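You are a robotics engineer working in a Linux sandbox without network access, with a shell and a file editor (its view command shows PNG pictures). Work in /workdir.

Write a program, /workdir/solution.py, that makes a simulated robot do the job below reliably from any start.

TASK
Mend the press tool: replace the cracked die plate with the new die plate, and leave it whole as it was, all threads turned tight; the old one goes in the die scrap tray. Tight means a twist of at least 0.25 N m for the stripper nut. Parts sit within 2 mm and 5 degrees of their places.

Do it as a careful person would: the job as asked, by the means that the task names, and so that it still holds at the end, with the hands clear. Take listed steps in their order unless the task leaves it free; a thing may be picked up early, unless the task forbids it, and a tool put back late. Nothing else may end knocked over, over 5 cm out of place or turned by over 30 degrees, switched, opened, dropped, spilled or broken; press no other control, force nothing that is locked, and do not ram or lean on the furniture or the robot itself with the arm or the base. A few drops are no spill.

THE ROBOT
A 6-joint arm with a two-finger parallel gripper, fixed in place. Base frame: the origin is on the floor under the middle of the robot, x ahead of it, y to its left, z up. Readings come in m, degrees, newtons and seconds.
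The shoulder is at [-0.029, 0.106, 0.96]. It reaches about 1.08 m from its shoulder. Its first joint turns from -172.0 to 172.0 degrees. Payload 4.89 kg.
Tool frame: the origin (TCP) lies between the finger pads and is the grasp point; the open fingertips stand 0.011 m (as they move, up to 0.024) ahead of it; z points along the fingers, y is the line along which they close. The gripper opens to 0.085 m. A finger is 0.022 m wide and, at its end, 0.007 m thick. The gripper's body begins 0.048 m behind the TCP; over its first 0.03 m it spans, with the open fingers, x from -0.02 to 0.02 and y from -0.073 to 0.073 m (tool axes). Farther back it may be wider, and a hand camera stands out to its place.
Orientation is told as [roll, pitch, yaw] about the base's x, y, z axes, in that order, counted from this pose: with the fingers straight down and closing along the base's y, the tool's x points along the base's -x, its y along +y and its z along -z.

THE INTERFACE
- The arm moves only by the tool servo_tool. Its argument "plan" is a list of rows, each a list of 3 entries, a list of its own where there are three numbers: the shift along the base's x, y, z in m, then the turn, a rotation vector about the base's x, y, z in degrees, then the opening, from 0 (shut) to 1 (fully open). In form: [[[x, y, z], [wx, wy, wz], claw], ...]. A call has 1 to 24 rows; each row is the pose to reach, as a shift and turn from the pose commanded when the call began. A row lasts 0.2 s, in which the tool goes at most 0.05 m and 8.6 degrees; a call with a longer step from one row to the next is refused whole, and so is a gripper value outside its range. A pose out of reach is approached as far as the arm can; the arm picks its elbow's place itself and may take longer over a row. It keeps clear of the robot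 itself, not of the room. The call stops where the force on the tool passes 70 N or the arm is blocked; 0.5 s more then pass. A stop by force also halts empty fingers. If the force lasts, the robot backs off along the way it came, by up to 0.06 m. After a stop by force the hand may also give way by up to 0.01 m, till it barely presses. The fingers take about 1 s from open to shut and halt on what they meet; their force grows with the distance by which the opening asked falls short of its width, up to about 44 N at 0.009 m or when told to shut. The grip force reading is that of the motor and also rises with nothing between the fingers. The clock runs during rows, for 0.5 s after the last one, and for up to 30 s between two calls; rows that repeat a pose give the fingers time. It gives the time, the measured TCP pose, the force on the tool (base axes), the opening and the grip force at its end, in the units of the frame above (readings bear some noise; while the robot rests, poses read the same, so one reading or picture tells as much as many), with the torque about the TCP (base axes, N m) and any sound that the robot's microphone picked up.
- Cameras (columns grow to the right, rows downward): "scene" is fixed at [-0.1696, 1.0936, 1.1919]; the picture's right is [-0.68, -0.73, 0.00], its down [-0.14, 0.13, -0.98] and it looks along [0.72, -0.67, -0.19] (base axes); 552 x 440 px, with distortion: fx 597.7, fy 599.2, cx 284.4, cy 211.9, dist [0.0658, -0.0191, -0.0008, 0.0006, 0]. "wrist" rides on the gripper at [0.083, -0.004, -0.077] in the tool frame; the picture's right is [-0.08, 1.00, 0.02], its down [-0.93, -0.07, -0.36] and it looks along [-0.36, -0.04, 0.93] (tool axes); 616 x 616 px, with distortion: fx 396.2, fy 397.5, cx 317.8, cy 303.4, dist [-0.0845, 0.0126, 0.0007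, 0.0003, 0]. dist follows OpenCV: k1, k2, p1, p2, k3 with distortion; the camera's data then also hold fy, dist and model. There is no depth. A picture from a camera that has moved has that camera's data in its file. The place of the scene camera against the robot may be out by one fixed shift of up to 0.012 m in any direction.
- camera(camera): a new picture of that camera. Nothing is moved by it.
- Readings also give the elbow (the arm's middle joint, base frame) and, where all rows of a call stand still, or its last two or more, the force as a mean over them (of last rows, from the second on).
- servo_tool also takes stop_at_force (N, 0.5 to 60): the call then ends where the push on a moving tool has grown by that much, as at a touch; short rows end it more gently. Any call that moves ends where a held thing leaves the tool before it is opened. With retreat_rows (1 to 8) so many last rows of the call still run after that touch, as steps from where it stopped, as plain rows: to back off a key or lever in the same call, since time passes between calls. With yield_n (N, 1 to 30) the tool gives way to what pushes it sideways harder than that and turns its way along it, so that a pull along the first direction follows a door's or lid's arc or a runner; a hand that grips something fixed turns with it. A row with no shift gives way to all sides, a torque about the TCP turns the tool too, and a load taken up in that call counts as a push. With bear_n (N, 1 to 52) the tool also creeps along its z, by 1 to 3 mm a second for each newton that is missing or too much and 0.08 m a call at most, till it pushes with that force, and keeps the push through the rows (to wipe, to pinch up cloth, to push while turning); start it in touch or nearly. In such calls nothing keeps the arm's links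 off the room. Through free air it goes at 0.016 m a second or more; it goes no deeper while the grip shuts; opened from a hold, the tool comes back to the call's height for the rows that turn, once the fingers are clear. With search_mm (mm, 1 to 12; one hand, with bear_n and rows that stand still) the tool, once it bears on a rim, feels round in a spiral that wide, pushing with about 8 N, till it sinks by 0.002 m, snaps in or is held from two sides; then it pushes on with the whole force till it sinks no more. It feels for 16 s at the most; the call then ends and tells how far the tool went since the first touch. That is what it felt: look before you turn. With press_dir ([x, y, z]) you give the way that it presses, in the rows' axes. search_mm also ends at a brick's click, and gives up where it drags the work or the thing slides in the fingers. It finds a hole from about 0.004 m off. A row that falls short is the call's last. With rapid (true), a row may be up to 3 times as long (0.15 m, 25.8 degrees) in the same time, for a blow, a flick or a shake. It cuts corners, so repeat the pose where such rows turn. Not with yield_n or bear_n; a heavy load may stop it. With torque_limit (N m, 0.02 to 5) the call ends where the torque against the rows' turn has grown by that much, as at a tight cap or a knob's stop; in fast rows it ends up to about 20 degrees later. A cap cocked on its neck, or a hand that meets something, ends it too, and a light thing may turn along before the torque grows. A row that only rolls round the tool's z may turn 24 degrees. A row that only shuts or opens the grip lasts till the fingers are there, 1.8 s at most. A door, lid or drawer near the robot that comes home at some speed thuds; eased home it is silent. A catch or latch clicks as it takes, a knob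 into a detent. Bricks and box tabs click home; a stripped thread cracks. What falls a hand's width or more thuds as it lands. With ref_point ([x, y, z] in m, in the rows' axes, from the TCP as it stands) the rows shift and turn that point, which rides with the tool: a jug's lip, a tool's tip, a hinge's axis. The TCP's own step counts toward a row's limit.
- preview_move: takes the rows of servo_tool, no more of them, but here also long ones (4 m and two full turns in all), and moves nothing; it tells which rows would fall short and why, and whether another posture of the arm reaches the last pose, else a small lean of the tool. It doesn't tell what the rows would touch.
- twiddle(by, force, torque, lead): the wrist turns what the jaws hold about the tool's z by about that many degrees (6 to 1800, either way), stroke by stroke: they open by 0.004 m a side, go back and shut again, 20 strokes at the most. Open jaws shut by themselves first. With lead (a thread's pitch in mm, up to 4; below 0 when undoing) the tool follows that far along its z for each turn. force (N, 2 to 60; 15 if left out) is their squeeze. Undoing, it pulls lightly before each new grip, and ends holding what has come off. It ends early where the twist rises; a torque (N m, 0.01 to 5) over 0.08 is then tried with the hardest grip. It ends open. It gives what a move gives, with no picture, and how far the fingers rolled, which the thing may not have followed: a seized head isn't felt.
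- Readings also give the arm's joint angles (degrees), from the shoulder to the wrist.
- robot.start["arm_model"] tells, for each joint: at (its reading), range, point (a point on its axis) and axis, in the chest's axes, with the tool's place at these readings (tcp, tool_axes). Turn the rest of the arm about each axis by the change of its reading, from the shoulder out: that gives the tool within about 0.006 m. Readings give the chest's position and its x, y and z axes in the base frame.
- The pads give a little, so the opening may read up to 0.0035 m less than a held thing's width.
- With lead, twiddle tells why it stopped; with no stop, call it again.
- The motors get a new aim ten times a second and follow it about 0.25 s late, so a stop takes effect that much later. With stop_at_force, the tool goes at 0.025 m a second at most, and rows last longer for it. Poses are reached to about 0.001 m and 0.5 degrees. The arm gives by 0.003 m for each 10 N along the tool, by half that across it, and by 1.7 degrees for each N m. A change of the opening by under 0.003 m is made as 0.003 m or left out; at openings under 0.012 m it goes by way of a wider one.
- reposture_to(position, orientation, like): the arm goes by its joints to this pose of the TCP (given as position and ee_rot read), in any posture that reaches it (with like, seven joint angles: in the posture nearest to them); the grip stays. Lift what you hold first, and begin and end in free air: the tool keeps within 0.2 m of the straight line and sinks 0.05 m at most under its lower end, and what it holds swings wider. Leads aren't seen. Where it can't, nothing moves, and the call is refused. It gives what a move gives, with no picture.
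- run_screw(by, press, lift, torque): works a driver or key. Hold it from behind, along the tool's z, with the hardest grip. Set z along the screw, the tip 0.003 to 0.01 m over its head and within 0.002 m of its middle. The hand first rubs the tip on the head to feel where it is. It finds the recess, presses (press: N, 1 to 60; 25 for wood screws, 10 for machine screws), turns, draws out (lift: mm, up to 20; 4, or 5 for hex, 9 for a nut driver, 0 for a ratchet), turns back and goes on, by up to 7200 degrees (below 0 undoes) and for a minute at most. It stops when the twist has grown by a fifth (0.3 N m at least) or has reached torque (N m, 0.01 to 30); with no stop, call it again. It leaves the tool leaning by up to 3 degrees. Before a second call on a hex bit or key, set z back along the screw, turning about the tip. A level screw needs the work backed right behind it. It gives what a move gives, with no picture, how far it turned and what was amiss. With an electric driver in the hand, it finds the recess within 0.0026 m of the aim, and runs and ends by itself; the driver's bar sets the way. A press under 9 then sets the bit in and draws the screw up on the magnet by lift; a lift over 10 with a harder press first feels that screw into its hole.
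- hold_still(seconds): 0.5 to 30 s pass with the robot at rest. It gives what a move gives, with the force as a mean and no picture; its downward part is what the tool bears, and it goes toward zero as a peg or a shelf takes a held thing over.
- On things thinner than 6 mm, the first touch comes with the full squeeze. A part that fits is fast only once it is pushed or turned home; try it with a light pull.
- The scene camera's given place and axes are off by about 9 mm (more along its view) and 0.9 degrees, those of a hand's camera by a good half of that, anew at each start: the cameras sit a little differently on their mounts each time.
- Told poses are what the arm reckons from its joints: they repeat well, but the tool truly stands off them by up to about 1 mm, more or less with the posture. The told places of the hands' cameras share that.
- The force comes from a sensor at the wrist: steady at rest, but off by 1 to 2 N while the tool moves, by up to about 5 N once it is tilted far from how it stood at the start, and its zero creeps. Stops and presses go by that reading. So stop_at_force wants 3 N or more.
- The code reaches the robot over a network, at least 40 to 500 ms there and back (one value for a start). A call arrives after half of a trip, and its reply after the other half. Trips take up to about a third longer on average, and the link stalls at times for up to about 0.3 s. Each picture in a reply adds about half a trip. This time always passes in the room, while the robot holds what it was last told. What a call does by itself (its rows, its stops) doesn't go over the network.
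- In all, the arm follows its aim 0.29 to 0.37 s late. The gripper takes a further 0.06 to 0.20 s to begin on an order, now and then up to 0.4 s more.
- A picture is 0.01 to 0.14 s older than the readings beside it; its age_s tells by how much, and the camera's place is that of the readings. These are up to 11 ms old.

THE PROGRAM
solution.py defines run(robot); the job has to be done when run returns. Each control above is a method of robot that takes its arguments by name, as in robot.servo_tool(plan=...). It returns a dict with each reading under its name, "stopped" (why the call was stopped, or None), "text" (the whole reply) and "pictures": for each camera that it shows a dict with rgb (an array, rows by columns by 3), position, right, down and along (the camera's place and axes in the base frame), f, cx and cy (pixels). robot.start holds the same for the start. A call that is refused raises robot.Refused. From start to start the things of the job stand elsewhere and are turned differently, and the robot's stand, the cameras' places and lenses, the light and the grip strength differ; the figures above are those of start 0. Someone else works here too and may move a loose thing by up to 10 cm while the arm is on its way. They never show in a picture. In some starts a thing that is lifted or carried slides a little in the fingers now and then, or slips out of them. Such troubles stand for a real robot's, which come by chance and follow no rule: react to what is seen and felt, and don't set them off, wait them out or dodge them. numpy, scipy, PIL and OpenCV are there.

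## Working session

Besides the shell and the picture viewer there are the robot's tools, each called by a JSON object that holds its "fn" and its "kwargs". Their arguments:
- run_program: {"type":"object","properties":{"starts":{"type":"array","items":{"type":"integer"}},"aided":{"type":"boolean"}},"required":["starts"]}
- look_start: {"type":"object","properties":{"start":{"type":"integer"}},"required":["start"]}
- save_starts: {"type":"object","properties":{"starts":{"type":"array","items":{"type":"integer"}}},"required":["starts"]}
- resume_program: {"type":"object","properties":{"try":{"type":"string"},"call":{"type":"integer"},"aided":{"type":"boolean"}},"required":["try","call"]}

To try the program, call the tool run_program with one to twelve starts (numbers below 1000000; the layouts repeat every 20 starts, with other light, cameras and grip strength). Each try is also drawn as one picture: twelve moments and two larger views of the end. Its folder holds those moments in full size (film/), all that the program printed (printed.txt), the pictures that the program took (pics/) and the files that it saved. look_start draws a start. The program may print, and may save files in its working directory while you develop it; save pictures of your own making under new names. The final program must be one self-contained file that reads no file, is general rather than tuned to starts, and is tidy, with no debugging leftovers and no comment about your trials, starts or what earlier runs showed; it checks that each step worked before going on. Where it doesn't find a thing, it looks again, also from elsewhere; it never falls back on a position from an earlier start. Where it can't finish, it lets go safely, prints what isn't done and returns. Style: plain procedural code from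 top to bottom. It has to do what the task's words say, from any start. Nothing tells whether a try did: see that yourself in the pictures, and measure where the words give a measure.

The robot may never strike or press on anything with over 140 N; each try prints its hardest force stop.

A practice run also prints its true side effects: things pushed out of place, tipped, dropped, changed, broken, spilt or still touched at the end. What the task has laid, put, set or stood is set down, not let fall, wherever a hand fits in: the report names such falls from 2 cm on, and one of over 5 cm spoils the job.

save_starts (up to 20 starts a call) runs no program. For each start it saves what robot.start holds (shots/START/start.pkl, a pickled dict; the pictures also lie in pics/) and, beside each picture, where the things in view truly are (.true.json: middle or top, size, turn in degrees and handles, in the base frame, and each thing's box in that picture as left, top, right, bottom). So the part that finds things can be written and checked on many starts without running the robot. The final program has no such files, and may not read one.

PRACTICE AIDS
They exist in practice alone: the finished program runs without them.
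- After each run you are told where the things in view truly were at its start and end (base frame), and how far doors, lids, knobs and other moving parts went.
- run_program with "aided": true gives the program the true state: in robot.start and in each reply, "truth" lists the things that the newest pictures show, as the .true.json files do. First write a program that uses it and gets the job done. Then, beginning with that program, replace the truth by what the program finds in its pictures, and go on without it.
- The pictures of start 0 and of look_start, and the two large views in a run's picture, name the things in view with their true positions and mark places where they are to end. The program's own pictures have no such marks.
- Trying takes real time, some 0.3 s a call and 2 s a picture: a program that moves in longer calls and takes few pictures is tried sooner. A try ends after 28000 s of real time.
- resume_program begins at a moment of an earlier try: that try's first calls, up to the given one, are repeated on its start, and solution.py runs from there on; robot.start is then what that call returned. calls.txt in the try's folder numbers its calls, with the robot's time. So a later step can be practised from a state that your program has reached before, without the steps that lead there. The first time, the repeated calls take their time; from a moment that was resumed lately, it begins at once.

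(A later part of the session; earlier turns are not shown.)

```bash
cd /workdir && cat src/i_handle.py
```

```text
# ---------------------------------------------------------------- handling

def handles(part):
    """Where the part can be held.

    Each gives its height on the part, its width, how far the tips reach past it, and the spins, pitches and
    slides (mm) of the hand that it allows.
    """
    scale, (_, _, _, half_width, _, bottom, top, _) = part.size[0], part.solids[0]
    middle, width, thickness = scale * np.array([(bottom + top) / 2, 2 * half_width + BEVEL * MM, top - bottom])
    pitches = [pitch for pitch in range(-180, 180, 15) if pitch]
    if part.kind == "nut":
        yield middle, width, 6.5 * MM, range(0, 360, 30), (0,), (0,)
        yield middle, width, 4 * MM, range(0, 360, 30), pitches, (0,)
        return
    if part.kind == "plate":
        yield middle, width, middle - 1.3 * MM, (0, 180), [0] + pitches, (0, -15, 15, -30, 30)
    else:
        yield middle, width, 14 * MM, (0, 180), (0, -15, 15, -30, 30), (0, -20, 20)
        yield 35 * MM * scale, 22 * MM * scale, 7 * MM, (90, 270), range(-90, 91, 15), (0,)


def square_grips(part):
    """Exact ways to hold the part: how poor the hold is, the part's pose in the hand, and its width there."""
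    for height, width, depth, spins, pitches, slides in handles(part):
        for spin, pitch, slide, lift in product(spins, pitches, slides, (0, 1.5, 3, 5)):
            axes = turn(z=spin) @ turn(y=pitch)
            back = axes[:3, 2]
            if part.kind == "plate" and abs(back[0]) > 0.6 and slide * back[0] < 5:
                continue    # its end would reach into the palm
            corner = 11 * MM * abs(axes[2, 0])
            tips = shift(slide * MM, 0, height + np.sign(round(back[2], 3)) * (corner - depth))
            hand = shift(*-8 * MM * back[:2]) @ tips @ axes @ shift(z=tip_length(width) + lift * MM)
            poorness = abs(slide) / 15 + lift / 2 + bool(spin % 180) * (0.4 if part.kind == "nut" else 3)
            yield poorness, inverse(hand), width


def rough_grips(part):
    """Ways to seize a plate or bar across its edges, however it leans, just to put it down somewhere better."""
    solid, along = part.solids[0], part.pose[:3, 0]
    section = np.array([(0, side * solid[3], z) for side in (-1, 1) for z in solid[5:7]])
    for slide, spin, roll, lift in product((0, -20, 20, -35, 35), (0, 180), (0, -15, 15, -30, 30), (1.5, 4)):
        points = apply(frame_of(part), section + [slide * MM, 0, 0])
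        axes = turn(z=np.degrees(np.arctan2(along[1], along[0])) + spin) @ turn(x=roll)
        local = (points - points.mean(axis=0)) @ axes[:3, :3]
        width, height = np.ptp(local[:, 1:], axis=0)
        pinched = local[[local[:, 1].argmin(), local[:, 1].argmax()]]
        by_faces = abs(axes[:3, 1] @ part.pose[:3, 2]) > 0.985
        if by_faces or np.ptp(pinched[:, 2]) < 0.65 * width:
            depth = 0.02 - height / 2 if by_faces else height / 2
            hand = placed(axes, points.mean(axis=0)) @ shift(z=tip_length(width) - depth + lift * MM)
            if part.kind == "plate" or not by_faces or abs(slide) > 25:
                yield abs(slide) / 15 + lift / 2 + 4 * np.ptp(pinched[:, 2]) / width * (not by_faces), \
                    inverse(hand) @ part.pose, width


def best_grip(cell, part, goals):
    """The soundest grip that has room and from which the part is easiest to put at one of the goals, if any."""
    top, widened, options = heights(cell, part), heights(cell, part, 0.006), []
    grips = [(False, *grip) for grip in square_grips(part)]
    if part.kind != "nut" and abs(part.pose[2, 1]) > 0.1:
        grips += [(True, *grip) for grip in rough_grips(part)]
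    for rough, poorness, hold, width in grips:
        hand = part.pose @ inverse(hold)
        if strain(hand) < 1 and hand_room(cell, top, hand, width) > 0.5 * MM:
            cramped = hand_room(cell, widened, hand, width, (JAW_PLAY,)) < 0.5 * MM
            tried = sum(distance(hand, earlier) < 0.008 for earlier in part.blocked)
            ends = np.array(goals) @ inverse(hold)
            later = 50 if rough else min(tilt_of(end) / 10 + min(strain(end), 2) for end in ends)
            cost = poorness + strain(hand) + tilt_of(hand) / 40 + 3 * cramped + 6 * tried + later
            if tried < 2:
                options.append(SimpleNamespace(cost=cost, hand=hand, hold=hold, width=width, rough=rough))
    return min(options, key=lambda option: option.cost, default=None)


def best_goal(cell, goals, lean=62):
    """The goal that is easiest with the load held as it is, if the hand has room at any."""
    top, here, options = heights(cell, cell.load), hand_of(cell), []
    for goal in goals:
        hand = goal @ inverse(cell.load.hold)
        if strain(hand) < 1 and tilt_of(hand) < lean and hand_room(cell, top, hand, cell.reading["opening"]) > -2 * MM:
            options.append((strain(hand) + np.linalg.norm(turn_between(here, hand)) / 120, goal))
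    return min(options, key=lambda option: option[0], default=(0, None))[1]


def way_out(hand):
    """The direction nearest to up along which open fingers pass what is between them."""
    up = np.array([0, 0, 1]) - hand[2, 1] * hand[:3, 1]
    return up / np.linalg.norm(up)


def withdraw(cell):
    """Take the empty hand up out of the way and open it."""
    hand = shift(*0.03 * way_out(hand_of(cell))) @ hand_of(cell)
    high = at_height(hand, max(hand[2, 3], cell.bench + 0.16))
    move(cell, [hand, within_reach(high), within_reach(placed(turn(z=yaw_of(high)), high[:3, 3]))], 0.02)
    set_jaws(cell, FULL_OPENING)


def release(cell):
    cell.load = None
    set_jaws(cell, cell.reading["opening"] + JAW_PLAY)


def drag(cell, part):
    """Draw a part that the fingers cannot get round into the open, with the shut fingertips on top of it."""
    top, points = heights(cell, part), outline(part)
    spot = middle_of(part) + [0, 0, part.size[2] * np.ptp(part.solids[0][5:7]) / 2]
    hands = [facing(spot) @ turn(y=-lean) @ turn(z=yaw) @ shift(z=tip_length(0))
             for lean in (0, 20, 40) for yaw in range(0, 360, 180 if lean else 30)]
    hands = [hand for hand in hands if strain(hand) < 1 and hand_room(cell, top, hand, 0) > -3 * MM]
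    if not hands:
        raise Stuck(f"the fingers cannot get at the {part.name}")
    hand, crowding = min(hands, key=lambda hand: strain(hand) + tilt_of(hand)), heights(cell, part, 0.03)

    def trouble(step):
        met = [(top[tuple(cells_of(cell, points + k * step).T)] > points[:, 2] - cell.bench + 0.003).mean()
               for k in (0.2, 0.5, 1)]
        return sum(met) + 5 * crowding[tuple(cells_of(cell, points + step).T)].mean() + (strain(shift(*step) @ hand) > 1)

    step = min((0.06 * (facing(spot) @ turn(z=angle))[:3, 0] for angle in range(180, 540, 15)), key=trouble)
    set_jaws(cell, 0)
    travel(cell, shift(z=0.03) @ hand)
    if not feel(cell, shift(z=-0.008) @ hand, 5, 0.004):
        raise Mishap("it is not under the fingers")
    servo(cell, line(hand_of(cell), shift(*step) @ hand_of(cell), 0.003), bear_n=14, press_dir=[0, 0, -1])
    part.pose, part.lost = shift(*step) @ part.pose, True


def turn_nut(cell, nut, angle, torque):
    """Twiddle the nut and see how high it then stands; returns why the twiddling stopped, if it did."""
    cell.load = None
    lead = THREAD_PITCH if angle > 0 else -THREAD_PITCH
    stopped = note(cell, cell.robot.twiddle(by=angle, force=30, torque=torque, lead=lead))
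    if "still held" in stopped:
        cell.load, cell.claw = nut, 0.0
        return stopped
    cell.claw = cell.reading["opening"] / FULL_OPENING
    if cell.reading["opening"] < 0.015:
        raise Mishap("it is not between the fingers")
    view, seen = look(cell), copy(nut)
    nut.pose = seen.pose = view.hand @ nut.hold
    if fit([view], seen, freedom((1, 1.5, 4)), (), (12, 8, 5, 3, 2), view.hand) > 0.5:
        trace("nut on stud", view.n, agreement([view], seen), (seen.pose - seat_of(cell, nut))[:3, 3] * 1000, (nut.pose - seen.pose)[:3, 3] * 1000)
        nut.pose = seen.pose
    return stopped


def is_down(cell, nut):
    return nut.pose[2, 3] - seat_of(cell, nut)[2, 3] < 3.5 * MM


def held_fast(cell):
    """Whether the nut withstands a light pull. At the very end of its thread it does so only for a moment."""
    if not feel(cell, shift(z=0.012) @ hand_of(cell), 4, 0.0012):
        return False
    before = hand_of(cell)
    servo(cell, [shift(z=0.0025) @ before] * 6)
    if hand_of(cell)[2, 3] - before[2, 3] > 0.0013:
        return False
    servo(cell, [shift(z=-0.0025) @ hand_of(cell)])
    return True


def unscrew(cell, nut):
    """Only the short stroke that loosens the nut is hard: the shoe stands loose and would turn along."""
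    for _ in range(8):
        if turn_nut(cell, nut, -1800, RUNNING_TWIST) and not cell.load:
            if is_down(cell, nut):
                turn_nut(cell, nut, -20, 1.5)
            else:
                set_jaws(cell, 0)
                cell.load = nut
                if held_fast(cell):
                    release(cell)
        if cell.load:
            return
    raise Mishap("it does not come off its stud")


def start_thread(cell):
    """Turn the nut that bears on its stud, without letting go, until a pull shows that the thread has caught it."""
    start = hand_of(cell)
    for again in (False, True, True):
        if again:
            move(cell, [shift(z=0.008) @ start])
            feel(cell, shift(z=-0.006) @ start, 6, 0.0025)
            servo(cell, [hand_of(cell)] * 3, bear_n=8, search_mm=3)
        servo(cell, [hand_of(cell) @ turn(z=-angle) for angle in range(15, 121, 15)],
              bear_n=8, torque_limit=RUNNING_TWIST)
        if held_fast(cell):
            return
    raise Mishap("its thread does not catch")


def tighten(cell, nut):
    """Run the nut down, then turn it on by a few degrees at a time while the wrist measures the twist."""
    if not any(turn_nut(cell, nut, 1800, RUNNING_TWIST) and is_down(cell, nut) for _ in range(7)):
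        raise Mishap("it does not run down its stud")
    move(cell, [hand_of(cell) @ turn(z=np.clip(-posture(hand_of(cell))[1], 0, 50))])
    zero, twists = cell.reading["moment"][2], [0]
    set_jaws(cell, 0)
    while twists[-1] < TIGHT_TWIST + 0.08 and len(twists) < 20 and sum(np.greater(twists, TIGHT_TWIST)) < 5:
        servo(cell, [hand_of(cell) @ turn(z=-2)])
        twists.append(cell.reading["moment"][2] - zero)
    trace("twists", np.array(twists))
    release(cell)
    if max(twists) < TIGHT_TWIST + 0.02:
        raise Mishap("it does not come tight")
    nut.pose = seat_of(cell, nut)


def lift_free(cell):
    """Draw the load straight up, off its studs or pillars if it is on them."""
    part = cell.load
    part.pose = hand_of(cell) @ part.hold
    post_top = cell.bench + part.size[2] * (PILLAR_TOP if part.kind == "bolster" else STUD_TOP) * MM
    goal = shift(z=max(post_top - part.pose[2, 3], 0) * on_posts(cell, part) + 0.006) @ hand_of(cell)
    if feel(cell, goal, 20) or hand_of(cell)[2, 3] < goal[2, 3] - 0.004:
        raise Mishap("it sticks")


def pick(cell, part, grip):
    """Take the part from where it was just seen and lift it free."""
    set_jaws(cell, grip.width + JAW_PLAY)
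    above = shift(*0.03 * way_out(grip.hand)) @ grip.hand
    travel(cell, above)
    if move(cell, [above, grip.hand], 0.005, stop_at_force=6) and distance(hand_of(cell), grip.hand) > 2.5 * MM:
        part.blocked.append(grip.hand)
        raise Mishap("the fingers met something on the way")
    part.hold = grip.hold
    align(cell, grip.hand)
    if part.kind == "nut" and on_posts(cell, part):
        unscrew(cell, part)
    else:
        set_jaws(cell, 0)
    if abs(cell.reading["opening"] + MM - grip.width) > (0.3 * grip.width if grip.rough else 3 * MM):
        raise Mishap("the fingers did not shut on it")
    if part.kind == "nut" and tilt_of(part.hold) < 1:
        part.hold = shift(*part.hold[:3, 3])    # a nut is the same any way round
    cell.load = part
    view = look(cell)
    if fit([view], part, freedom((3, 1, 0), (0, 0, 1)), axes=view.hand) > 0.5:
        trace("gripped", part.name, agreement([view], part), (inverse(view.hand) @ part.pose - part.hold)[:3, 3] * 1000)
        part.hold = inverse(view.hand) @ part.pose
    lift_free(cell)


def check_hold(cell):
    """See how the load sits between the fingers now. If it has slid, that is most likely straight down."""
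    view, part, trials = look(cell), cell.load, []
    quality = fit([view], part, freedom((0, 0, 5), (0, 3 * (part.kind != "nut"), 0)), (), (14, 10, 6, 4, 3, 2), view.hand)
    trials.append((quality + 0.1, part.pose))
    pads = shift(z=-0.016)
    for drop, pitch in product((0, 0.005, 0.01), (0, -12, 12)):
        part.pose = view.hand @ pads @ turn(y=pitch) @ inverse(pads) @ shift(z=-drop) @ part.hold
        quality = fit([view], part, freedom((5, 0.4, 5), (0.5, 3, 0.5)), (), (14, 10, 6, 4, 3, 2), view.hand)
        trials.append((quality, part.pose))
    quality, pose = max(trials, key=lambda entry: entry[0])
    trace("hold", part.name, quality, quality == trials[0][0], (inverse(view.hand) @ pose - part.hold)[:3, 3] * 1000, turn_between(part.hold, inverse(view.hand) @ pose))
    if quality > 0.55:
        part.hold = inverse(view.hand) @ pose


def carry(cell, goal):
    """Bring the load over its goal."""
    travel(cell, goal @ inverse(cell.load.hold))
    check_hold(cell)


def lower(cell, goal, force):
    """Let the load straight down onto the goal until it bears; returns how far above it that is."""
    hand = goal @ inverse(cell.load.hold)
    align(cell, at_height(hand, hand_of(cell)[2, 3]))
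    if not feel(cell, shift(z=-0.01) @ hand, force, 0.0025):
        raise Mishap("nothing bears it where it was to rest")
    return hand_of(cell)[2, 3] - hand[2, 3]


def set_down(cell, goal):
    part = cell.load
    carry(cell, goal)
    short = lower(cell, goal, 7 if part.kind == "bolster" else 5)
    if short > (0.012 if part.kind == "bolster" else 0.006):
        raise Mishap("something is in the way")
    release(cell)
    part.pose = shift(z=max(short, 0)) @ goal if part.kind == "bolster" else goal


def fit_on_press(cell, goal):
    """Thread the load onto its studs or pillars and bring it home."""
    part, shoe = cell.load, cell.shoe
    seat = inverse(shoe.pose) @ goal
    carry(cell, goal)
    if part.kind != "bolster" and not follow(cell, look(cell), shoe, 0.15):    # the bolster hides the shoe
        locate(cell, shoe)
        carry(cell, shoe.pose @ seat)
    goal = shoe.pose @ seat
    if tilt_of(part.hold) > (4 if part.kind == "nut" else 12):
        raise Mishap("it has tipped in the fingers")
    short = lower(cell, goal, 6 if part.kind == "nut" else 8)
    part.pose = goal
    if part.kind == "nut":
        start_thread(cell)
        tighten(cell, part)
        return
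    for _ in range(3):
        if short > 2 * MM:
            height = hand_of(cell)[2, 3]
            servo(cell, [hand_of(cell)] * 3, bear_n=10, search_mm=3)
            feel(cell, at_height(hand_of(cell), height - short - 0.005), 8, 0.0025)
            short += hand_of(cell)[2, 3] - height
    if short > 2 * MM:
        raise Mishap("it does not go down onto its seat")
    release(cell)


def poses_at(cell, part, spot, attitude):
    """The part in that attitude on the bench at the spot, facing all ways."""
    poses = [turn(z=yaw_of(cell.shoe.pose) + yaw) @ attitude for yaw in range(0, 360, 30)]
    return [resting(part, shift(*spot - middle_of(part, pose)) @ pose, cell.bench) for pose in poses]


def put_aside(cell):
    """Set the load down as nearly right way up as this grip allows, to be taken anew."""
    part = cell.load
    room = np.hypot(*part.solids[0][2:4]) + 0.02
    spot = free_spot(cell, max(room, 0.06 if tilt_of(part.hold) < 20 else 0.11), part)
    rests = [tipped(*rest) for rest in RESTS[part.kind][:4]] if part.kind != "bolster" else \
        [tipped(*rest) for rest in RESTS[part.kind][1:]]
    rolls = (-40, 40) if cell.reading["opening"] < 0.018 else (0,)
    hanging = sorted((turn(x=roll) @ part.hold for roll in rolls), key=tilt_of)
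    for number, attitude in enumerate(rests + hanging):
        goal = best_goal(cell, poses_at(cell, part, spot, attitude))
        if goal is not None:
            set_down(cell, goal)
            part.lost = number >= len(rests)
            return
    raise Mishap("there is nowhere to put it")


def let_go(cell):
    """End up with an empty hand in free air, whatever happened."""
    with suppress(Mishap, Stuck, cell.robot.Refused):
        if cell.load:
            lift_free(cell)
            put_aside(cell)
    with suppress(Mishap, cell.robot.Refused):
        if cell.load:
            feel(cell, at_height(hand_of(cell), cell.bench + 0.015), 6)
    with suppress(Mishap, cell.robot.Refused):
        if cell.claw == 0:
            release(cell)
        withdraw(cell)
```

```bash
cd /workdir && cat src/j_job.py src/e_arm.py src/f_room.py
```

```text
# ---------------------------------------------------------------- the job

def all_in_place(cell, view):
    """Whether the loose parts that lie in full view are where they were last seen."""
    loose = [part for part in cell.parts if part is not cell.shoe and not on_posts(cell, part)]
    shown = [part for part in loose if in_sight(view, outline(part), screens(cell, part)).mean() > 0.7]
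    return all(follow(cell, view, copy(part)) for part in shown)


def check_loose_parts(cell, centre, radius, without=None):
    """See again what lies round a place where things may have been struck or moved."""
    for part in others_than(cell, without):
        if gap(part.pose, centre) < radius and not on_posts(cell, part):
            with suppress(Stuck):    # it may only be covered for now
                locate(cell, part)


def clear_spot(cell, part):
    """A free spot on the bench; a fresh picture shows that nothing has been put there."""
    for _ in range(4):
        spot = free_spot(cell, 0.055 if part.kind == "nut" else 0.075)
        view = overlook(cell, spot, 0.2)
        strength = top_view(view, level_grid(spot, 0.036, GRID_STEP, cell.bench))[1]
        if (strength > 22).sum() < 8 and all_in_place(cell, view):
            return spot
        check_loose_parts(cell, shift(*spot), 0.3)
        if (strength > 22).sum() >= 8:
            cell.ground[tuple(cells_of(cell, spot))] = MM
    raise Stuck("there is no free spot on the bench")


def goals_at(cell, part, place):
    """The poses that the part may take at the place: "press", "tray" or "aside"."""
    if place == "press":
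        locate(cell, cell.shoe)
        seat = seat_of(cell, part)
        return [seat, seat @ turn(z=180)] if part.kind == "nut" or part.solids is DIE else [seat]
    if place == "aside" and part.kind != "bolster":
        return poses_at(cell, part, clear_spot(cell, part), turn())
    tray = cell.tray
    locate(cell, tray)
    if place == "aside":    # the bolster, whose punch sticks out below, waits across the tray's rim
        rim = tray.size[2] * TRAY[0][6] - part.size[2] * BOLSTER[0][5]
        return [tray.pose @ shift(z=rim) @ turn(z=yaw) for yaw in (90, -90)]
    return [resting(part, tray.pose @ turn(z=yaw) @ turn(y=face), cell.bench + TRAY_FLOOR)
            for yaw in (0, 180) for face in (0, 180)]


def try_to_bring(cell, part, place):
    """One go at moving the part; returns whether it is then seen at the place."""
    if part.lost:
        locate(cell, part)
        check_loose_parts(cell, part.pose, 0.2, part)
    goals = goals_at(cell, part, place)
    locate(cell, part)
    grip, goal = best_grip(cell, part, goals), None
    if grip is None:
        drag(cell, part)
    else:
        pick(cell, part, grip)
        goal = None if grip.rough else best_goal(cell, goals, 10 if place == "press" else 62)
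        if goal is None:
            put_aside(cell)
        elif place == "press":
            fit_on_press(cell, goal)
        else:
            set_down(cell, goal)
    withdraw(cell)
    if goal is None:
        return False
    locate(cell, part)
    if place == "press":
        return distance(part.pose, seat_of(cell, part)) < 2 * MM and tilt_of(part.pose) < 3
    if place == "aside":
        return distance(part.pose, goal) < 0.015
    locate(cell, cell.tray)
    return gap(part.pose, cell.tray.pose) < 0.02 and abs(part.pose[2, 2]) > 0.97


def bring(cell, part, place):
    for _ in range(12):
        try:
            if try_to_bring(cell, part, place):
                return
        except (Mishap, cell.robot.Refused) as mishap:
            print(f"The {part.name}: {mishap}.")
            trace("MISHAP", part.name, mishap)
            let_go(cell)
            part.lost = True
    raise Stuck(f"the {part.name} went wrong too often")


def run(robot):
    cell = SimpleNamespace(robot=robot, reading=robot.start, claw=1.0, load=None, view=None)
    cell.told_mount = cell.mount = inverse(hand_of(cell)) @ camera_pose(robot.start["pictures"]["wrist"])
    steps = None
    try:
        (cracked, *upper), new_die = get_to_know(cell)
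        steps = [(part, "aside") for part in upper[::-1] + [cracked]]
        steps += [(part, "press") for part in [new_die] + upper] + [(cracked, "tray")]
        while steps:
            bring(cell, *steps[0])
            steps.pop(0)
        print("The press tool is mended and the cracked die plate is in the scrap tray.")
    except (Stuck, Mishap, robot.Refused) as trouble:
        if steps:
            let_go(cell)
        left = "; ".join(f"{part.name} to {place}" for part, place in steps) if steps else "the whole job"
        print(f"Stopped: {trouble}. Not done: {left}.")
# ---------------------------------------------------------------- the arm

class Mishap(Exception):
    """A step went wrong and can be tried again."""


class Stuck(Exception):
    """The job cannot go on."""


def hand_of(cell):
    pose = shift(*cell.reading["position"])
    pose[:3, :3] = Rotation.from_euler("xyz", cell.reading["ee_rot"], degrees=True).as_matrix()
    return pose


def bearing(point):
    x, y = point[:2] - ARM_AXIS
    return np.degrees(np.arctan2(y, x))


def posture(hand):
    """The arm's swing, the hand's heading against it, and where the wrist is from the shoulder."""
    wrist = apply(hand, np.array([0, 0, 0.242]))
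    swing = bearing(wrist) - np.degrees(np.arcsin(0.134 / max(np.linalg.norm(wrist[:2] - ARM_AXIS), 0.134)))
    sideways = turn(z=swing)[:3, 1]
    link = np.cross(sideways, hand[:3, 2])
    link /= max(np.linalg.norm(link), 1e-6)
    heading = np.degrees(np.arctan2(-link @ hand[:3, 1], link @ hand[:3, 0]))
    return swing, heading, wrist - 0.1 * link - 0.134 * sideways - [*ARM_AXIS, SHOULDER_HEIGHT]


def strain(hand):
    """How awkward a pose is for the arm; it cannot take those over 1."""
    if tilt_of(hand) > 62:
        return 9
    _, heading, wrist = posture(hand)
    too_low = wrist[2] + SHOULDER_HEIGHT < hand[2, 3] + 0.09
    return abs(heading) / 165 + 9 * (too_low or np.linalg.norm(wrist) > 0.807)


def within_reach(hand):
    """The pose, drawn toward the robot as far as needed."""
    inward = -0.005 * turn(z=bearing(hand[:3, 3]))[:3, 0]
    while np.linalg.norm(posture(hand)[2]) > 0.8:
        hand = shift(*inward) @ hand
    return hand


def line(start, goal, step, angle=7.0):
    """Poses from start to goal; the hand turns the way that its last joint allows."""
    ends = []
    for pose in (start, goal):
        joints = sum(posture(pose)[:2])
        ends.append(np.r_[pose[:3, 3], lean_onto(pose[:3, 2]), joints + wrap(yaw_of(pose) - joints)])
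    change = ends[1] - ends[0]
    count = int(max(np.linalg.norm(change[:3]) / step, np.linalg.norm(change[3:]) / angle)) + 1
    return [shift(*v[:3]) @ turn(*v[3:6]) @ turn(z=v[6]) for v in np.linspace(*ends, count + 1)[1:]]


def note(cell, reading):
    """Keep a reply of the robot; returns why the call stopped, if it did."""
    cell.reading, cell.view = reading, None
    stopped = reading["stopped"] or ""
    if "left the tool" in stopped:
        if cell.load:
            cell.load.pose = hand_of(cell) @ cell.load.hold
        cell.load = None
        raise Mishap("it slipped out of the fingers")
    return stopped


def servo(cell, poses, **options):
    here = hand_of(cell)
    plan = [[(pose[:3, 3] - here[:3, 3]).tolist(), turn_between(here, pose).tolist(), cell.claw] for pose in poses]
    return note(cell, cell.robot.servo_tool(plan=plan, **options))


def move(cell, goals, step=0.035, **options):
    """Go through the goals in straight lines; returns whether a touch that was asked for ended it."""
    poses = [hand_of(cell)]
    for goal in goals:
        poses += line(poses[-1], goal, step)
    for first in range(1, len(poses), 22):
        chunk = poses[first:first + 22]
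        stopped = servo(cell, chunk + chunk[-1:], **options)
        if stopped and options:
            return True
        if stopped or distance(hand_of(cell), chunk[-1]) > 0.008:
            raise Mishap(stopped or "the arm fell short")
    return False


def align(cell, goal):
    """Go to the pose and take out what is left over."""
    for _ in range(3):
        if distance(hand_of(cell), goal) > 0.3 * MM or np.linalg.norm(turn_between(hand_of(cell), goal)) > 0.35:
            move(cell, [goal], 0.01)


def feel(cell, goal, force=5, step=0.005):
    """Go slowly toward the goal; returns whether something was in the way."""
    return move(cell, [goal], step, stop_at_force=force)


def set_jaws(cell, opening):
    cell.claw = float(min(opening / FULL_OPENING, 1))
    servo(cell, [hand_of(cell)] * 2)


def look(cell):
    if cell.view is None:
        picture = cell.robot.camera(camera="wrist")["pictures"]["wrist"]
        hand = camera_pose(picture) @ inverse(cell.told_mount)
        cell.view = make_view(picture, hand, cell.mount, cell.reading["opening"])
    if cell.load:
        cell.load.pose = cell.view.hand @ cell.load.hold
    return cell.view


# ---------------------------------------------------------------- room to move

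def others_than(cell, part):
    return [other for other in cell.parts if other is not part and not other.lost]


def screens(cell, part=None):
    """The parts that may hide the given one."""
    return [other for other in others_than(cell, part) if other.kind != "tray"]


def cells_of(cell, points):
    indices = np.round((points[..., :2] - cell.grid[0, 0, :2]) / GRID_STEP)
    return np.clip(indices, 0, len(cell.grid) - 1).astype(np.int32)


def part_heights(cell, without=None):
    """A map of how high the known parts stand over the bench."""
    top = np.zeros(cell.grid.shape[:2], np.float32)
    for part in others_than(cell, without):
        for solid in part.solids:
            points = apply(frame_of(part), corners(solid))
            hull = cv2.convexHull(cells_of(cell, points)[:, ::-1].copy())
            height, layer = float(points[:, 2].max() - cell.bench), np.zeros_like(top)
            cv2.fillConvexPoly(layer, hull, TRAY_FLOOR if part.kind == "tray" else height)
            top = np.maximum(top, cv2.polylines(layer, [hull], True, height))
    return top


def distance_to(mask):
    return ndimage.distance_transform_edt(~mask) * GRID_STEP


def bare_bench(cell, view):
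    """Where the picture shows bare bench: plain, joined to and coloured like what lies round the parts."""
    colours, strength, _, valid = top_view(view, cell.grid)
    shade = np.log(cv2.GaussianBlur(colours, (0, 0), 1) + 4)
    chroma = shade - shade.mean(axis=2, keepdims=True)
    away = distance_to(part_heights(cell) > 0)
    plain = valid & (strength < 9) & (away > 0)
    beside = plain & (away > 0.01) & (away < 0.06)
    if beside.sum() < 200:
        return np.zeros_like(plain)
    plain &= np.linalg.norm(chroma - np.median(chroma[beside], axis=0), axis=2) < 0.1
    plain &= np.abs(shade - np.median(shade[beside], axis=0)).mean(axis=2) < 0.55
    labels, count = ndimage.label(ndimage.binary_opening(plain, iterations=2))
    joined = np.bincount(labels[beside], minlength=count + 1) > 100
    return joined[labels] & (labels > 0)


def without_stains(bare):
    """What is too small or too thin to be a thing counts as bare."""
    labels, _ = ndimage.label(ndimage.binary_opening(~bare, iterations=4))
    return (labels == 0) | (np.bincount(labels.ravel()) * GRID_STEP ** 2 < 0.036 ** 2)[labels]


def map_ground(cell, views):
    """Heights to keep above wherever no bare bench was seen; they rise behind the press, where the leaflet leans."""
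    cell.grid = level_grid(cell.shoe.pose[:3, 3], 0.6, GRID_STEP, cell.bench)
    bare = np.any([bare_bench(cell, view) for view in views], axis=0)
    away = distance_to(without_stains(bare | (distance_to(part_heights(cell) > 0) < 0.016)))
    behind = apply(inverse(cell.shoe.pose), cell.grid)[..., 1] > 0.08
    cell.ground = np.where(away > 0, np.where(behind, np.clip(2.5 * away, 0.05, 0.28), 0.05), 0).astype(np.float32)


def heights(cell, without=None, margin=0.0):
    width = 2 * round(margin / GRID_STEP) + 1
    return cv2.dilate(np.maximum(cell.ground, part_heights(cell, without)),
                      cv2.getStructuringElement(cv2.MORPH_ELLIPSE, (width, width)))


@lru_cache(maxsize=None)
def hand_points(opening, x, y, z):
    """Points on the fingers, the camera at x, y, z, the gripper's body and the wrist, in the hand frame."""
    x, y, z = x / MM, y / MM, z / MM
    solids = finger_solids(opening) + (rod(36, z - 6, z + 30, x, y), rod(16, z - 6, z, x, y),
                                       rod(80, 80, 130), rod(124, 180, 300))
    return np.vstack([corners(solid) for solid in solids])


def headroom(cell, top, points):
    """How far the points could sink before one of them meets something."""
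    return (points[:, 2] - cell.bench - top[tuple(cells_of(cell, points).T)]).min()


def hand_room(cell, top, hand, width, plays=(0, JAW_PLAY)):
    """The hand's headroom with the jaws shut on that width and open round it."""
    return min(headroom(cell, top, apply(hand, hand_points(width + play, *cell.mount[:3, 3]))) for play in plays)


def low_way(cell, top, stops, step):
    """Poses along the stops, each as low as the hand and its load can pass there."""
    points, load, poses = hand_points(cell.reading["opening"], *cell.mount[:3, 3]), cell.load, stops[:1]
    if load:
        points = np.vstack([points] + [outline(load, load.hold @ np.diag([1, k, 1, 1])) for k in (1, 0.5, 0)])
    for stop in stops[1:]:
        poses += line(poses[-1], stop, step, 380 * step)
    return [shift(z=-headroom(cell, top, apply(pose, points))) @ pose for pose in poses]


def risk(cell, way):
    """How bad a way is for a load: long, high, off the bare bench or out of reach."""
    return sum(gap(a, b) * ((b[2, 3] - cell.bench) ** 2 + cell.ground[tuple(cells_of(cell, b[:3, 3]))]
                            + (strain(b) > 1)) for a, b in zip(way, way[1:]))


def travel(cell, goal):
    """Go over everything on the way to the goal, or to straight above it if it is too low for that.

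    A load is carried no higher than it has to be, and rather round things than over them.
    """
    here, top = hand_of(cell), np.maximum(heights(cell, cell.load, 0.01), 0.008) + 0.012
    stops = [here, goal]
    if cell.load:
        detours = [[here, shift(*0.11 * turn(z=yaw_of(end) + angle)[:3, 0]) @ end, goal]
                   for end in stops for angle in range(0, 360, 30)]
        stops = min([stops] + detours, key=lambda option: risk(cell, low_way(cell, top, option, 0.015)))
    poses = low_way(cell, top, stops, 0.006)
    lowest = np.array([pose[2, 3] for pose in poses])
    if not cell.load:
        lowest = np.maximum(lowest, np.linspace(here[2, 3], goal[2, 3], len(poses)))
    poses = [at_height(pose, z) for pose, z in zip(poses, ndimage.maximum_filter1d(lowest, 9))]
    move(cell, poses[:1] + poses[:-1:3] + poses[-1:] * 2 + [at_height(goal, lowest[-1])], 0.022)


def free_spot(cell, room, without=None):
    """A spot of bench near the press, but not in the way out of it, with so much room or else the most."""
    top = heights(cell, without)
    space = np.minimum(distance_to(top > 0), distance_to(top > 0.06) - 0.04)
    radius = np.linalg.norm(cell.grid[..., :2] - ARM_AXIS, axis=2)
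    local = apply(inverse(cell.shoe.pose), cell.grid)
    space[(radius < 0.42) | (radius > 0.9 - room) | (local[..., 1] > 0.05)] = 0
    in_the_way = ramp(np.hypot(local[..., 0], local[..., 1] + 0.08), room + 0.04, room)
    best = (30 * np.minimum(space, room) - np.linalg.norm(local, axis=2) - 0.08 * in_the_way).argmax()
    if space.ravel()[best] < 0.04:
        raise Stuck("there is no free spot on the bench")
    return cell.grid.reshape(-1, 3)[best]
```

```bash
cd /workdir && cat src/c_vision.py src/d_search.py
```

```text
# ---------------------------------------------------------------- pictures

def camera_pose(picture):
    pose = shift(*picture["position"])
    axes = np.column_stack([picture["right"], picture["down"], picture["along"]])
    pose[:3, :3] = Rotation.from_matrix(axes).as_matrix()
    return pose


def make_view(picture, hand, mount, opening=None):
    """A picture together with its lens, the hand's pose and the camera's place on the hand."""
    image = cv2.GaussianBlur(np.asarray(picture["rgb"], np.float32), (0, 0), 0.7)
    focal = np.array([picture["f"], picture.get("fy", picture["f"])])
    return SimpleNamespace(image=image, focal=focal, centre=np.array([picture["cx"], picture["cy"]]),
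                           dist=picture.get("dist", [0] * 5), hand=hand, mount=mount, opening=opening)


def project(view, points, mount=None):
    local = apply(inverse(view.hand @ (view.mount if mount is None else mount)), points)
    depth = np.maximum(local[..., 2], 1e-3)
    x, y = local[..., 0] / depth, local[..., 1] / depth
    k1, k2, p1, p2, k3 = view.dist
    r = np.minimum(x * x + y * y, 2.2)
    radial = 1 + r * (k1 + r * (k2 + r * k3))
    x, y = np.clip(x, -9, 9), np.clip(y, -9, 9)
    bent = (x * radial + 2 * p1 * x * y + p2 * (r + 2 * x * x), y * radial + p1 * (r + 2 * y * y) + 2 * p2 * x * y)
    return np.stack(bent, axis=-1) * view.focal + view.centre


def eye_of(view):
    return (view.hand @ view.mount)[:3, 3]


def colours_at(view, pixels):
    return cv2.remap(view.image, pixels.astype(np.float32), None, cv2.INTER_LINEAR, borderMode=cv2.BORDER_REPLICATE)


def in_sight(view, points, others=(), spare=1.0):
    """Which points are in the picture and hidden neither by the fingers nor by other parts."""
    pixels = project(view, points)
    seen = ((pixels > 3) & (pixels < np.array(view.image.shape[1::-1]) - 4)).all(axis=1)
    screens = [(part.solids, frame_of(part)) for part in others]
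    if view.opening is not None:
        screens.append((finger_solids(view.opening, spare), view.hand))
    for solids, frame in screens:
        back = inverse(frame)
        seen[seen] = ~hidden_by(solids, apply(back, eye_of(view)), apply(back, points[seen]))
    return seen


def match_edges(view, part, others, reach):
    """Look for the part's edges within reach pixels of where its pose puts them."""
    frame = frame_of(part)
    eye = apply(inverse(frame), eye_of(view))
    spacing = (1.5 if part.kind == "nut" else 3) * MM
    points, tangents = edges_of(part.solids, eye, spacing)
    total = len(points)
    seen = in_sight(view, apply(frame, points), others)
    if seen.sum() < 12:
        return None
    points, tangents = points[seen], tangents[seen]
    pixels = project(view, apply(frame, points))
    along = project(view, apply(frame, points + 0.1 * MM * tangents)) - pixels
    along /= np.linalg.norm(along, axis=1, keepdims=True) + 1e-12
    normals = along[:, ::-1] * [1, -1]
    offsets = np.arange(-reach - 1.5, reach + 1.6, 0.5)
    probes = pixels[:, None] + offsets[:, None] * normals[:, None]
    left, middle, right = (colours_at(view, probes + k * along[:, None]) for k in (-1, 0, 1))
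    profile = (left + middle + right) / 3
    slope = np.linalg.norm(profile[:, 4:] - profile[:, :-4], axis=2) / 2
    askew = np.linalg.norm(right - left, axis=2)[:, 3:-3] / 2
    before, here, after = slope[:, :-2], slope[:, 1:-1], slope[:, 2:]
    peak = (here >= before) & (here > after) & (here > 2.5) & (here > 1.5 * askew)
    where = offsets[3:-3] + 0.25 * (before - after) / np.minimum(before - 2 * here + after, -1e-6)
    merit = np.where(peak, np.sqrt(here) * np.exp(-(offsets[3:-3] / reach) ** 2), 0)
    best = np.arange(len(points)), merit.argmax(axis=1)
    strength = np.where(merit[best] > 0, here[best], 0)
    offset = np.where(strength > 0, where[best], 0)
    return SimpleNamespace(view=view, points=points, normals=normals, offset=offset, share=len(points) / total,
                           targets=pixels + offset[:, None] * normals, trust=np.minimum(strength / 6, 1))


def freedom(move=(0, 0, 0), lean=(0, 0, 0), stretch=0.0, scale=0.0, camera=(0, 0, 0, 0, 0, 0)):
    """How far a fit may change the pose (mm, degrees), the size and the camera's mount."""
    return np.array([*move, *lean, stretch, stretch, stretch, scale, *camera], float)


def small_motion(values):
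    return shift(*(MM * values[:3])) @ turn(*values[3:6])


def fit(views, part, free, others=(), reaches=(8, 5, 3, 2, 2), axes=shift()):
    """Move the part along and about the axes until its edges lie on those of the pictures; returns how well."""
    pivot = placed(axes, middle_of(part))
    rest, size, mount = inverse(pivot) @ part.pose, part.size, views[0].mount
    active = np.flatnonzero(free)

    def unpack(weights):
        values = np.zeros(len(free))
        values[active] = weights * free[active]
        return (pivot @ small_motion(values) @ rest, size * (1 + values[6:9] + values[9]),
                mount @ small_motion(values[10:]))

    def errors(weights, matches):
        new_pose, new_size, new_mount = unpack(weights)
        return np.concatenate([((project(m.view, apply(new_pose, m.points * new_size), new_mount) - m.targets)
                                * m.normals).sum(axis=1) for m in matches])

    weights = np.zeros(len(active))
    for reach in reaches:
        matches = [m for m in (match_edges(view, part, others, reach) for view in views) if m]
        if not matches:
            return 0.0
        trust = np.concatenate([m.trust for m in matches])
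        error = errors(weights, matches)
        slopes = np.column_stack([(errors(weights + d, matches) - error) / 1e-3 for d in 1e-3 * np.eye(len(active))])
        step = np.zeros(len(active))
        for width in (1.0, 0.6, 0.4, 0.25, 0.25):
            weighted = slopes.T * trust / (1 + ((error + slopes @ step) / (width * reach)) ** 2) ** 2 / reach
            step = -np.linalg.solve(weighted @ slopes + np.eye(len(active)), weighted @ error + weights)
        weights += step
        part.pose, part.size, new_mount = unpack(weights)
        for view in views:
            view.mount = new_mount
    return agreement(views, part, others)


def agreement(views, part, others=()):
    """The share of the part's edges that the pictures show at their places; 0 if too few are in sight."""
    matches = [m for m in (match_edges(view, part, others, 2.5) for view in views) if m]
    if not matches or max(m.share for m in matches) < (0.18 if part.kind in ("shoe", "tray") else 0.45):
        return 0.0
    return float(np.concatenate([m.trust * ramp(np.abs(m.offset), 2.2, 1.0) for m in matches]).mean())


# ---------------------------------------------------------------- searching

def ramp(values, low, high):
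    return np.clip((values - low) / (high - low), 0, 1)


def tint(colours, name):
    """How well colours answer to a name, from 0 to 1."""
    red, green, blue = np.moveaxis(colours + 4, -1, 0)
    if name == "red":
        return ramp(red / green, 1.45, 1.75)
    if name == "green":
        return ramp(green / red, 0.98, 1.1) * ramp(green / blue, 0.9, 1.0)
    if name == "yellow":
        return ramp(green / blue, 1.7, 2.6) * ramp(red / green, 2.3, 1.9)
    if name == "black":
        return ramp(colours.max(axis=-1), 150, 110)
    bluish = ramp(blue / red, 1.5, 1.9)
    return bluish if name == "blue" else 1 - bluish


def level_grid(centre, half, step, z):
    ticks = np.arange(-half, half, step)
    x, y = np.meshgrid(centre[0] + ticks, centre[1] + ticks, indexing="ij")
    return np.stack([x, y, np.full_like(x, z)], axis=-1)


def top_view(view, grid):
    """The picture laid onto a level grid: colours, edge strength, edge direction and where it is valid."""
    colours = colours_at(view, project(view, grid))
    valid = in_sight(view, grid.reshape(-1, 3), spare=3).reshape(grid.shape[:2])
    dx, dy = (cv2.Sobel(colours, cv2.CV_32F, *order, scale=1 / 8) for order in ((0, 1), (1, 0)))
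    tensor = ((dx + 1j * dy) ** 2).sum(axis=2)
    return colours, np.sqrt(np.abs(tensor)), np.angle(tensor) / 2, valid


def template(view, part, pose, z, step):
    """Where the part's edges and its plain face fall on a grid at height z: rows of (layer, i, j)."""
    eye, frame, solid = eye_of(view), frame_of(part, pose), part.solids[0]

    def cast(points):
        points = apply(frame, points)
        return (eye + (points - eye) * (z - eye[2]) / (points[:, 2:] - eye[2]) - pose[:3, 3])[:, :2] / step

    local_eye = apply(inverse(frame), eye)
    if abs(pose[2, 2]) > 0.6:
        top = solid[6] if pose[2, 2] > 0 else solid[5]
        points, tangents = edges_of(part.solids[:1], np.array([0, 0, 9 * pose[2, 2]]), 3 * step)
        face = contour(0, 0, 0.82 * solid[2], 0.75 * solid[3], 0.7 * solid[4], 6 * step)[0]
        face = np.c_[face, np.full(len(face), top)]
    else:
        points, tangents = edges_of(part.solids, local_eye, 3 * step)
        face = 0.7 * points[::4] + 0.3 * points.mean(axis=0)
    spots = cast(points)
    along = cast(points + MM * tangents) - spots
    layers = np.round(np.arctan2(along[:, 0], -along[:, 1]) / (np.pi / 8)) % 8
    return np.round(np.c_[layers, spots]).astype(int), np.round(np.c_[np.full(len(face), 8), cast(face)]).astype(int)


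def likely_poses(view, part, poses, half):
    """Slide the part, in each of the poses, up to half metres over the picture; the best matches first."""
    radius = np.hypot(*part.solids[0][2:4])
    step, rim, usual = max(radius / 27, MM), 55, poses[len(poses) // 2]
    centre, z = usual[:3, 3], apply(frame_of(part, usual), corners(part.solids[0]))[:, 2].max()
    grid = level_grid(centre, half + rim * step, step, z)
    colours, strength, direction, valid = top_view(view, grid)
    edges = ramp(strength, 2, 10)
    layers = [edges * np.maximum(np.cos(2 * direction - k * np.pi / 4), 0) ** 2 for k in range(8)]
    layers = [cv2.GaussianBlur(cv2.dilate(layer, np.ones((3, 3))), (0, 0), 0.8) for layer in layers]
    layers.append(tint(colours, part.colour) * (1 - ramp(strength, 6, 30) / 2))
    layers = np.where(valid, layers, 0.3).astype(np.float32)
    size = len(grid) - 2 * rim

    def mean_of(probes):
        total = np.zeros((size, size), np.float32)
        for layer, i, j in np.clip(probes, -rim, rim) + [0, rim, rim]:
            total += layers[layer, i:i + size, j:j + size]
        return total / len(probes)

    found = []
    for pose in poses:
        edge_probes, face_probes = template(view, part, pose, z, step)
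        score = mean_of(edge_probes) * mean_of(face_probes)
        for _ in range(5):
            i, j = np.unravel_index(score.argmax(), score.shape)
            if score[i, j] < 0.3:
                break
            found.append((score[i, j], shift(*(grid[i + rim, j + rim] - centre)[:2]) @ pose))
            score[max(i - 15, 0):i + 15, max(j - 15, 0):j + 15] = 0
    best = []
    for _, pose in sorted(found, key=lambda entry: -entry[0])[:200]:
        if sum(gap(pose, better) < 8 * step for better in best) < 2:
            best.append(pose)
    return best


def spot_press(view):
    """Roughly where a distant picture shows the press: a red bar on yellow posts over blue and green."""
    marks = {"red": [(x, 0, 90) for x in (-85, -60, -30, 30, 60, 85)],
             "yellow": [(x, 0, z) for x in (-78, 78) for z in (35, 50)],
             "blue": [(x, y, 52) for x in (-40, 0, 40) for y in (-20, 20)],
             "green": [(x, y, 15) for x in (-90, -30, 30, 90) for y in (-38, 38)]}
    grid = level_grid(ARM_AXIS, 1.0, 0.01, BENCH_GUESS)
    found = []
    for yaw in range(0, 180, 15):
        score = 1.0
        for colour, points in marks.items():
            shares = [tint(colours_at(view, project(view, grid + offset)), colour)
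                      for offset in apply(turn(z=yaw), MM * np.array(points))]
            score = score * (np.mean(shares, axis=0) + 0.1)
        found.append((score.max(), grid.reshape(-1, 3)[score.argmax()]))
    return max(found, key=lambda entry: entry[0])[1]
```

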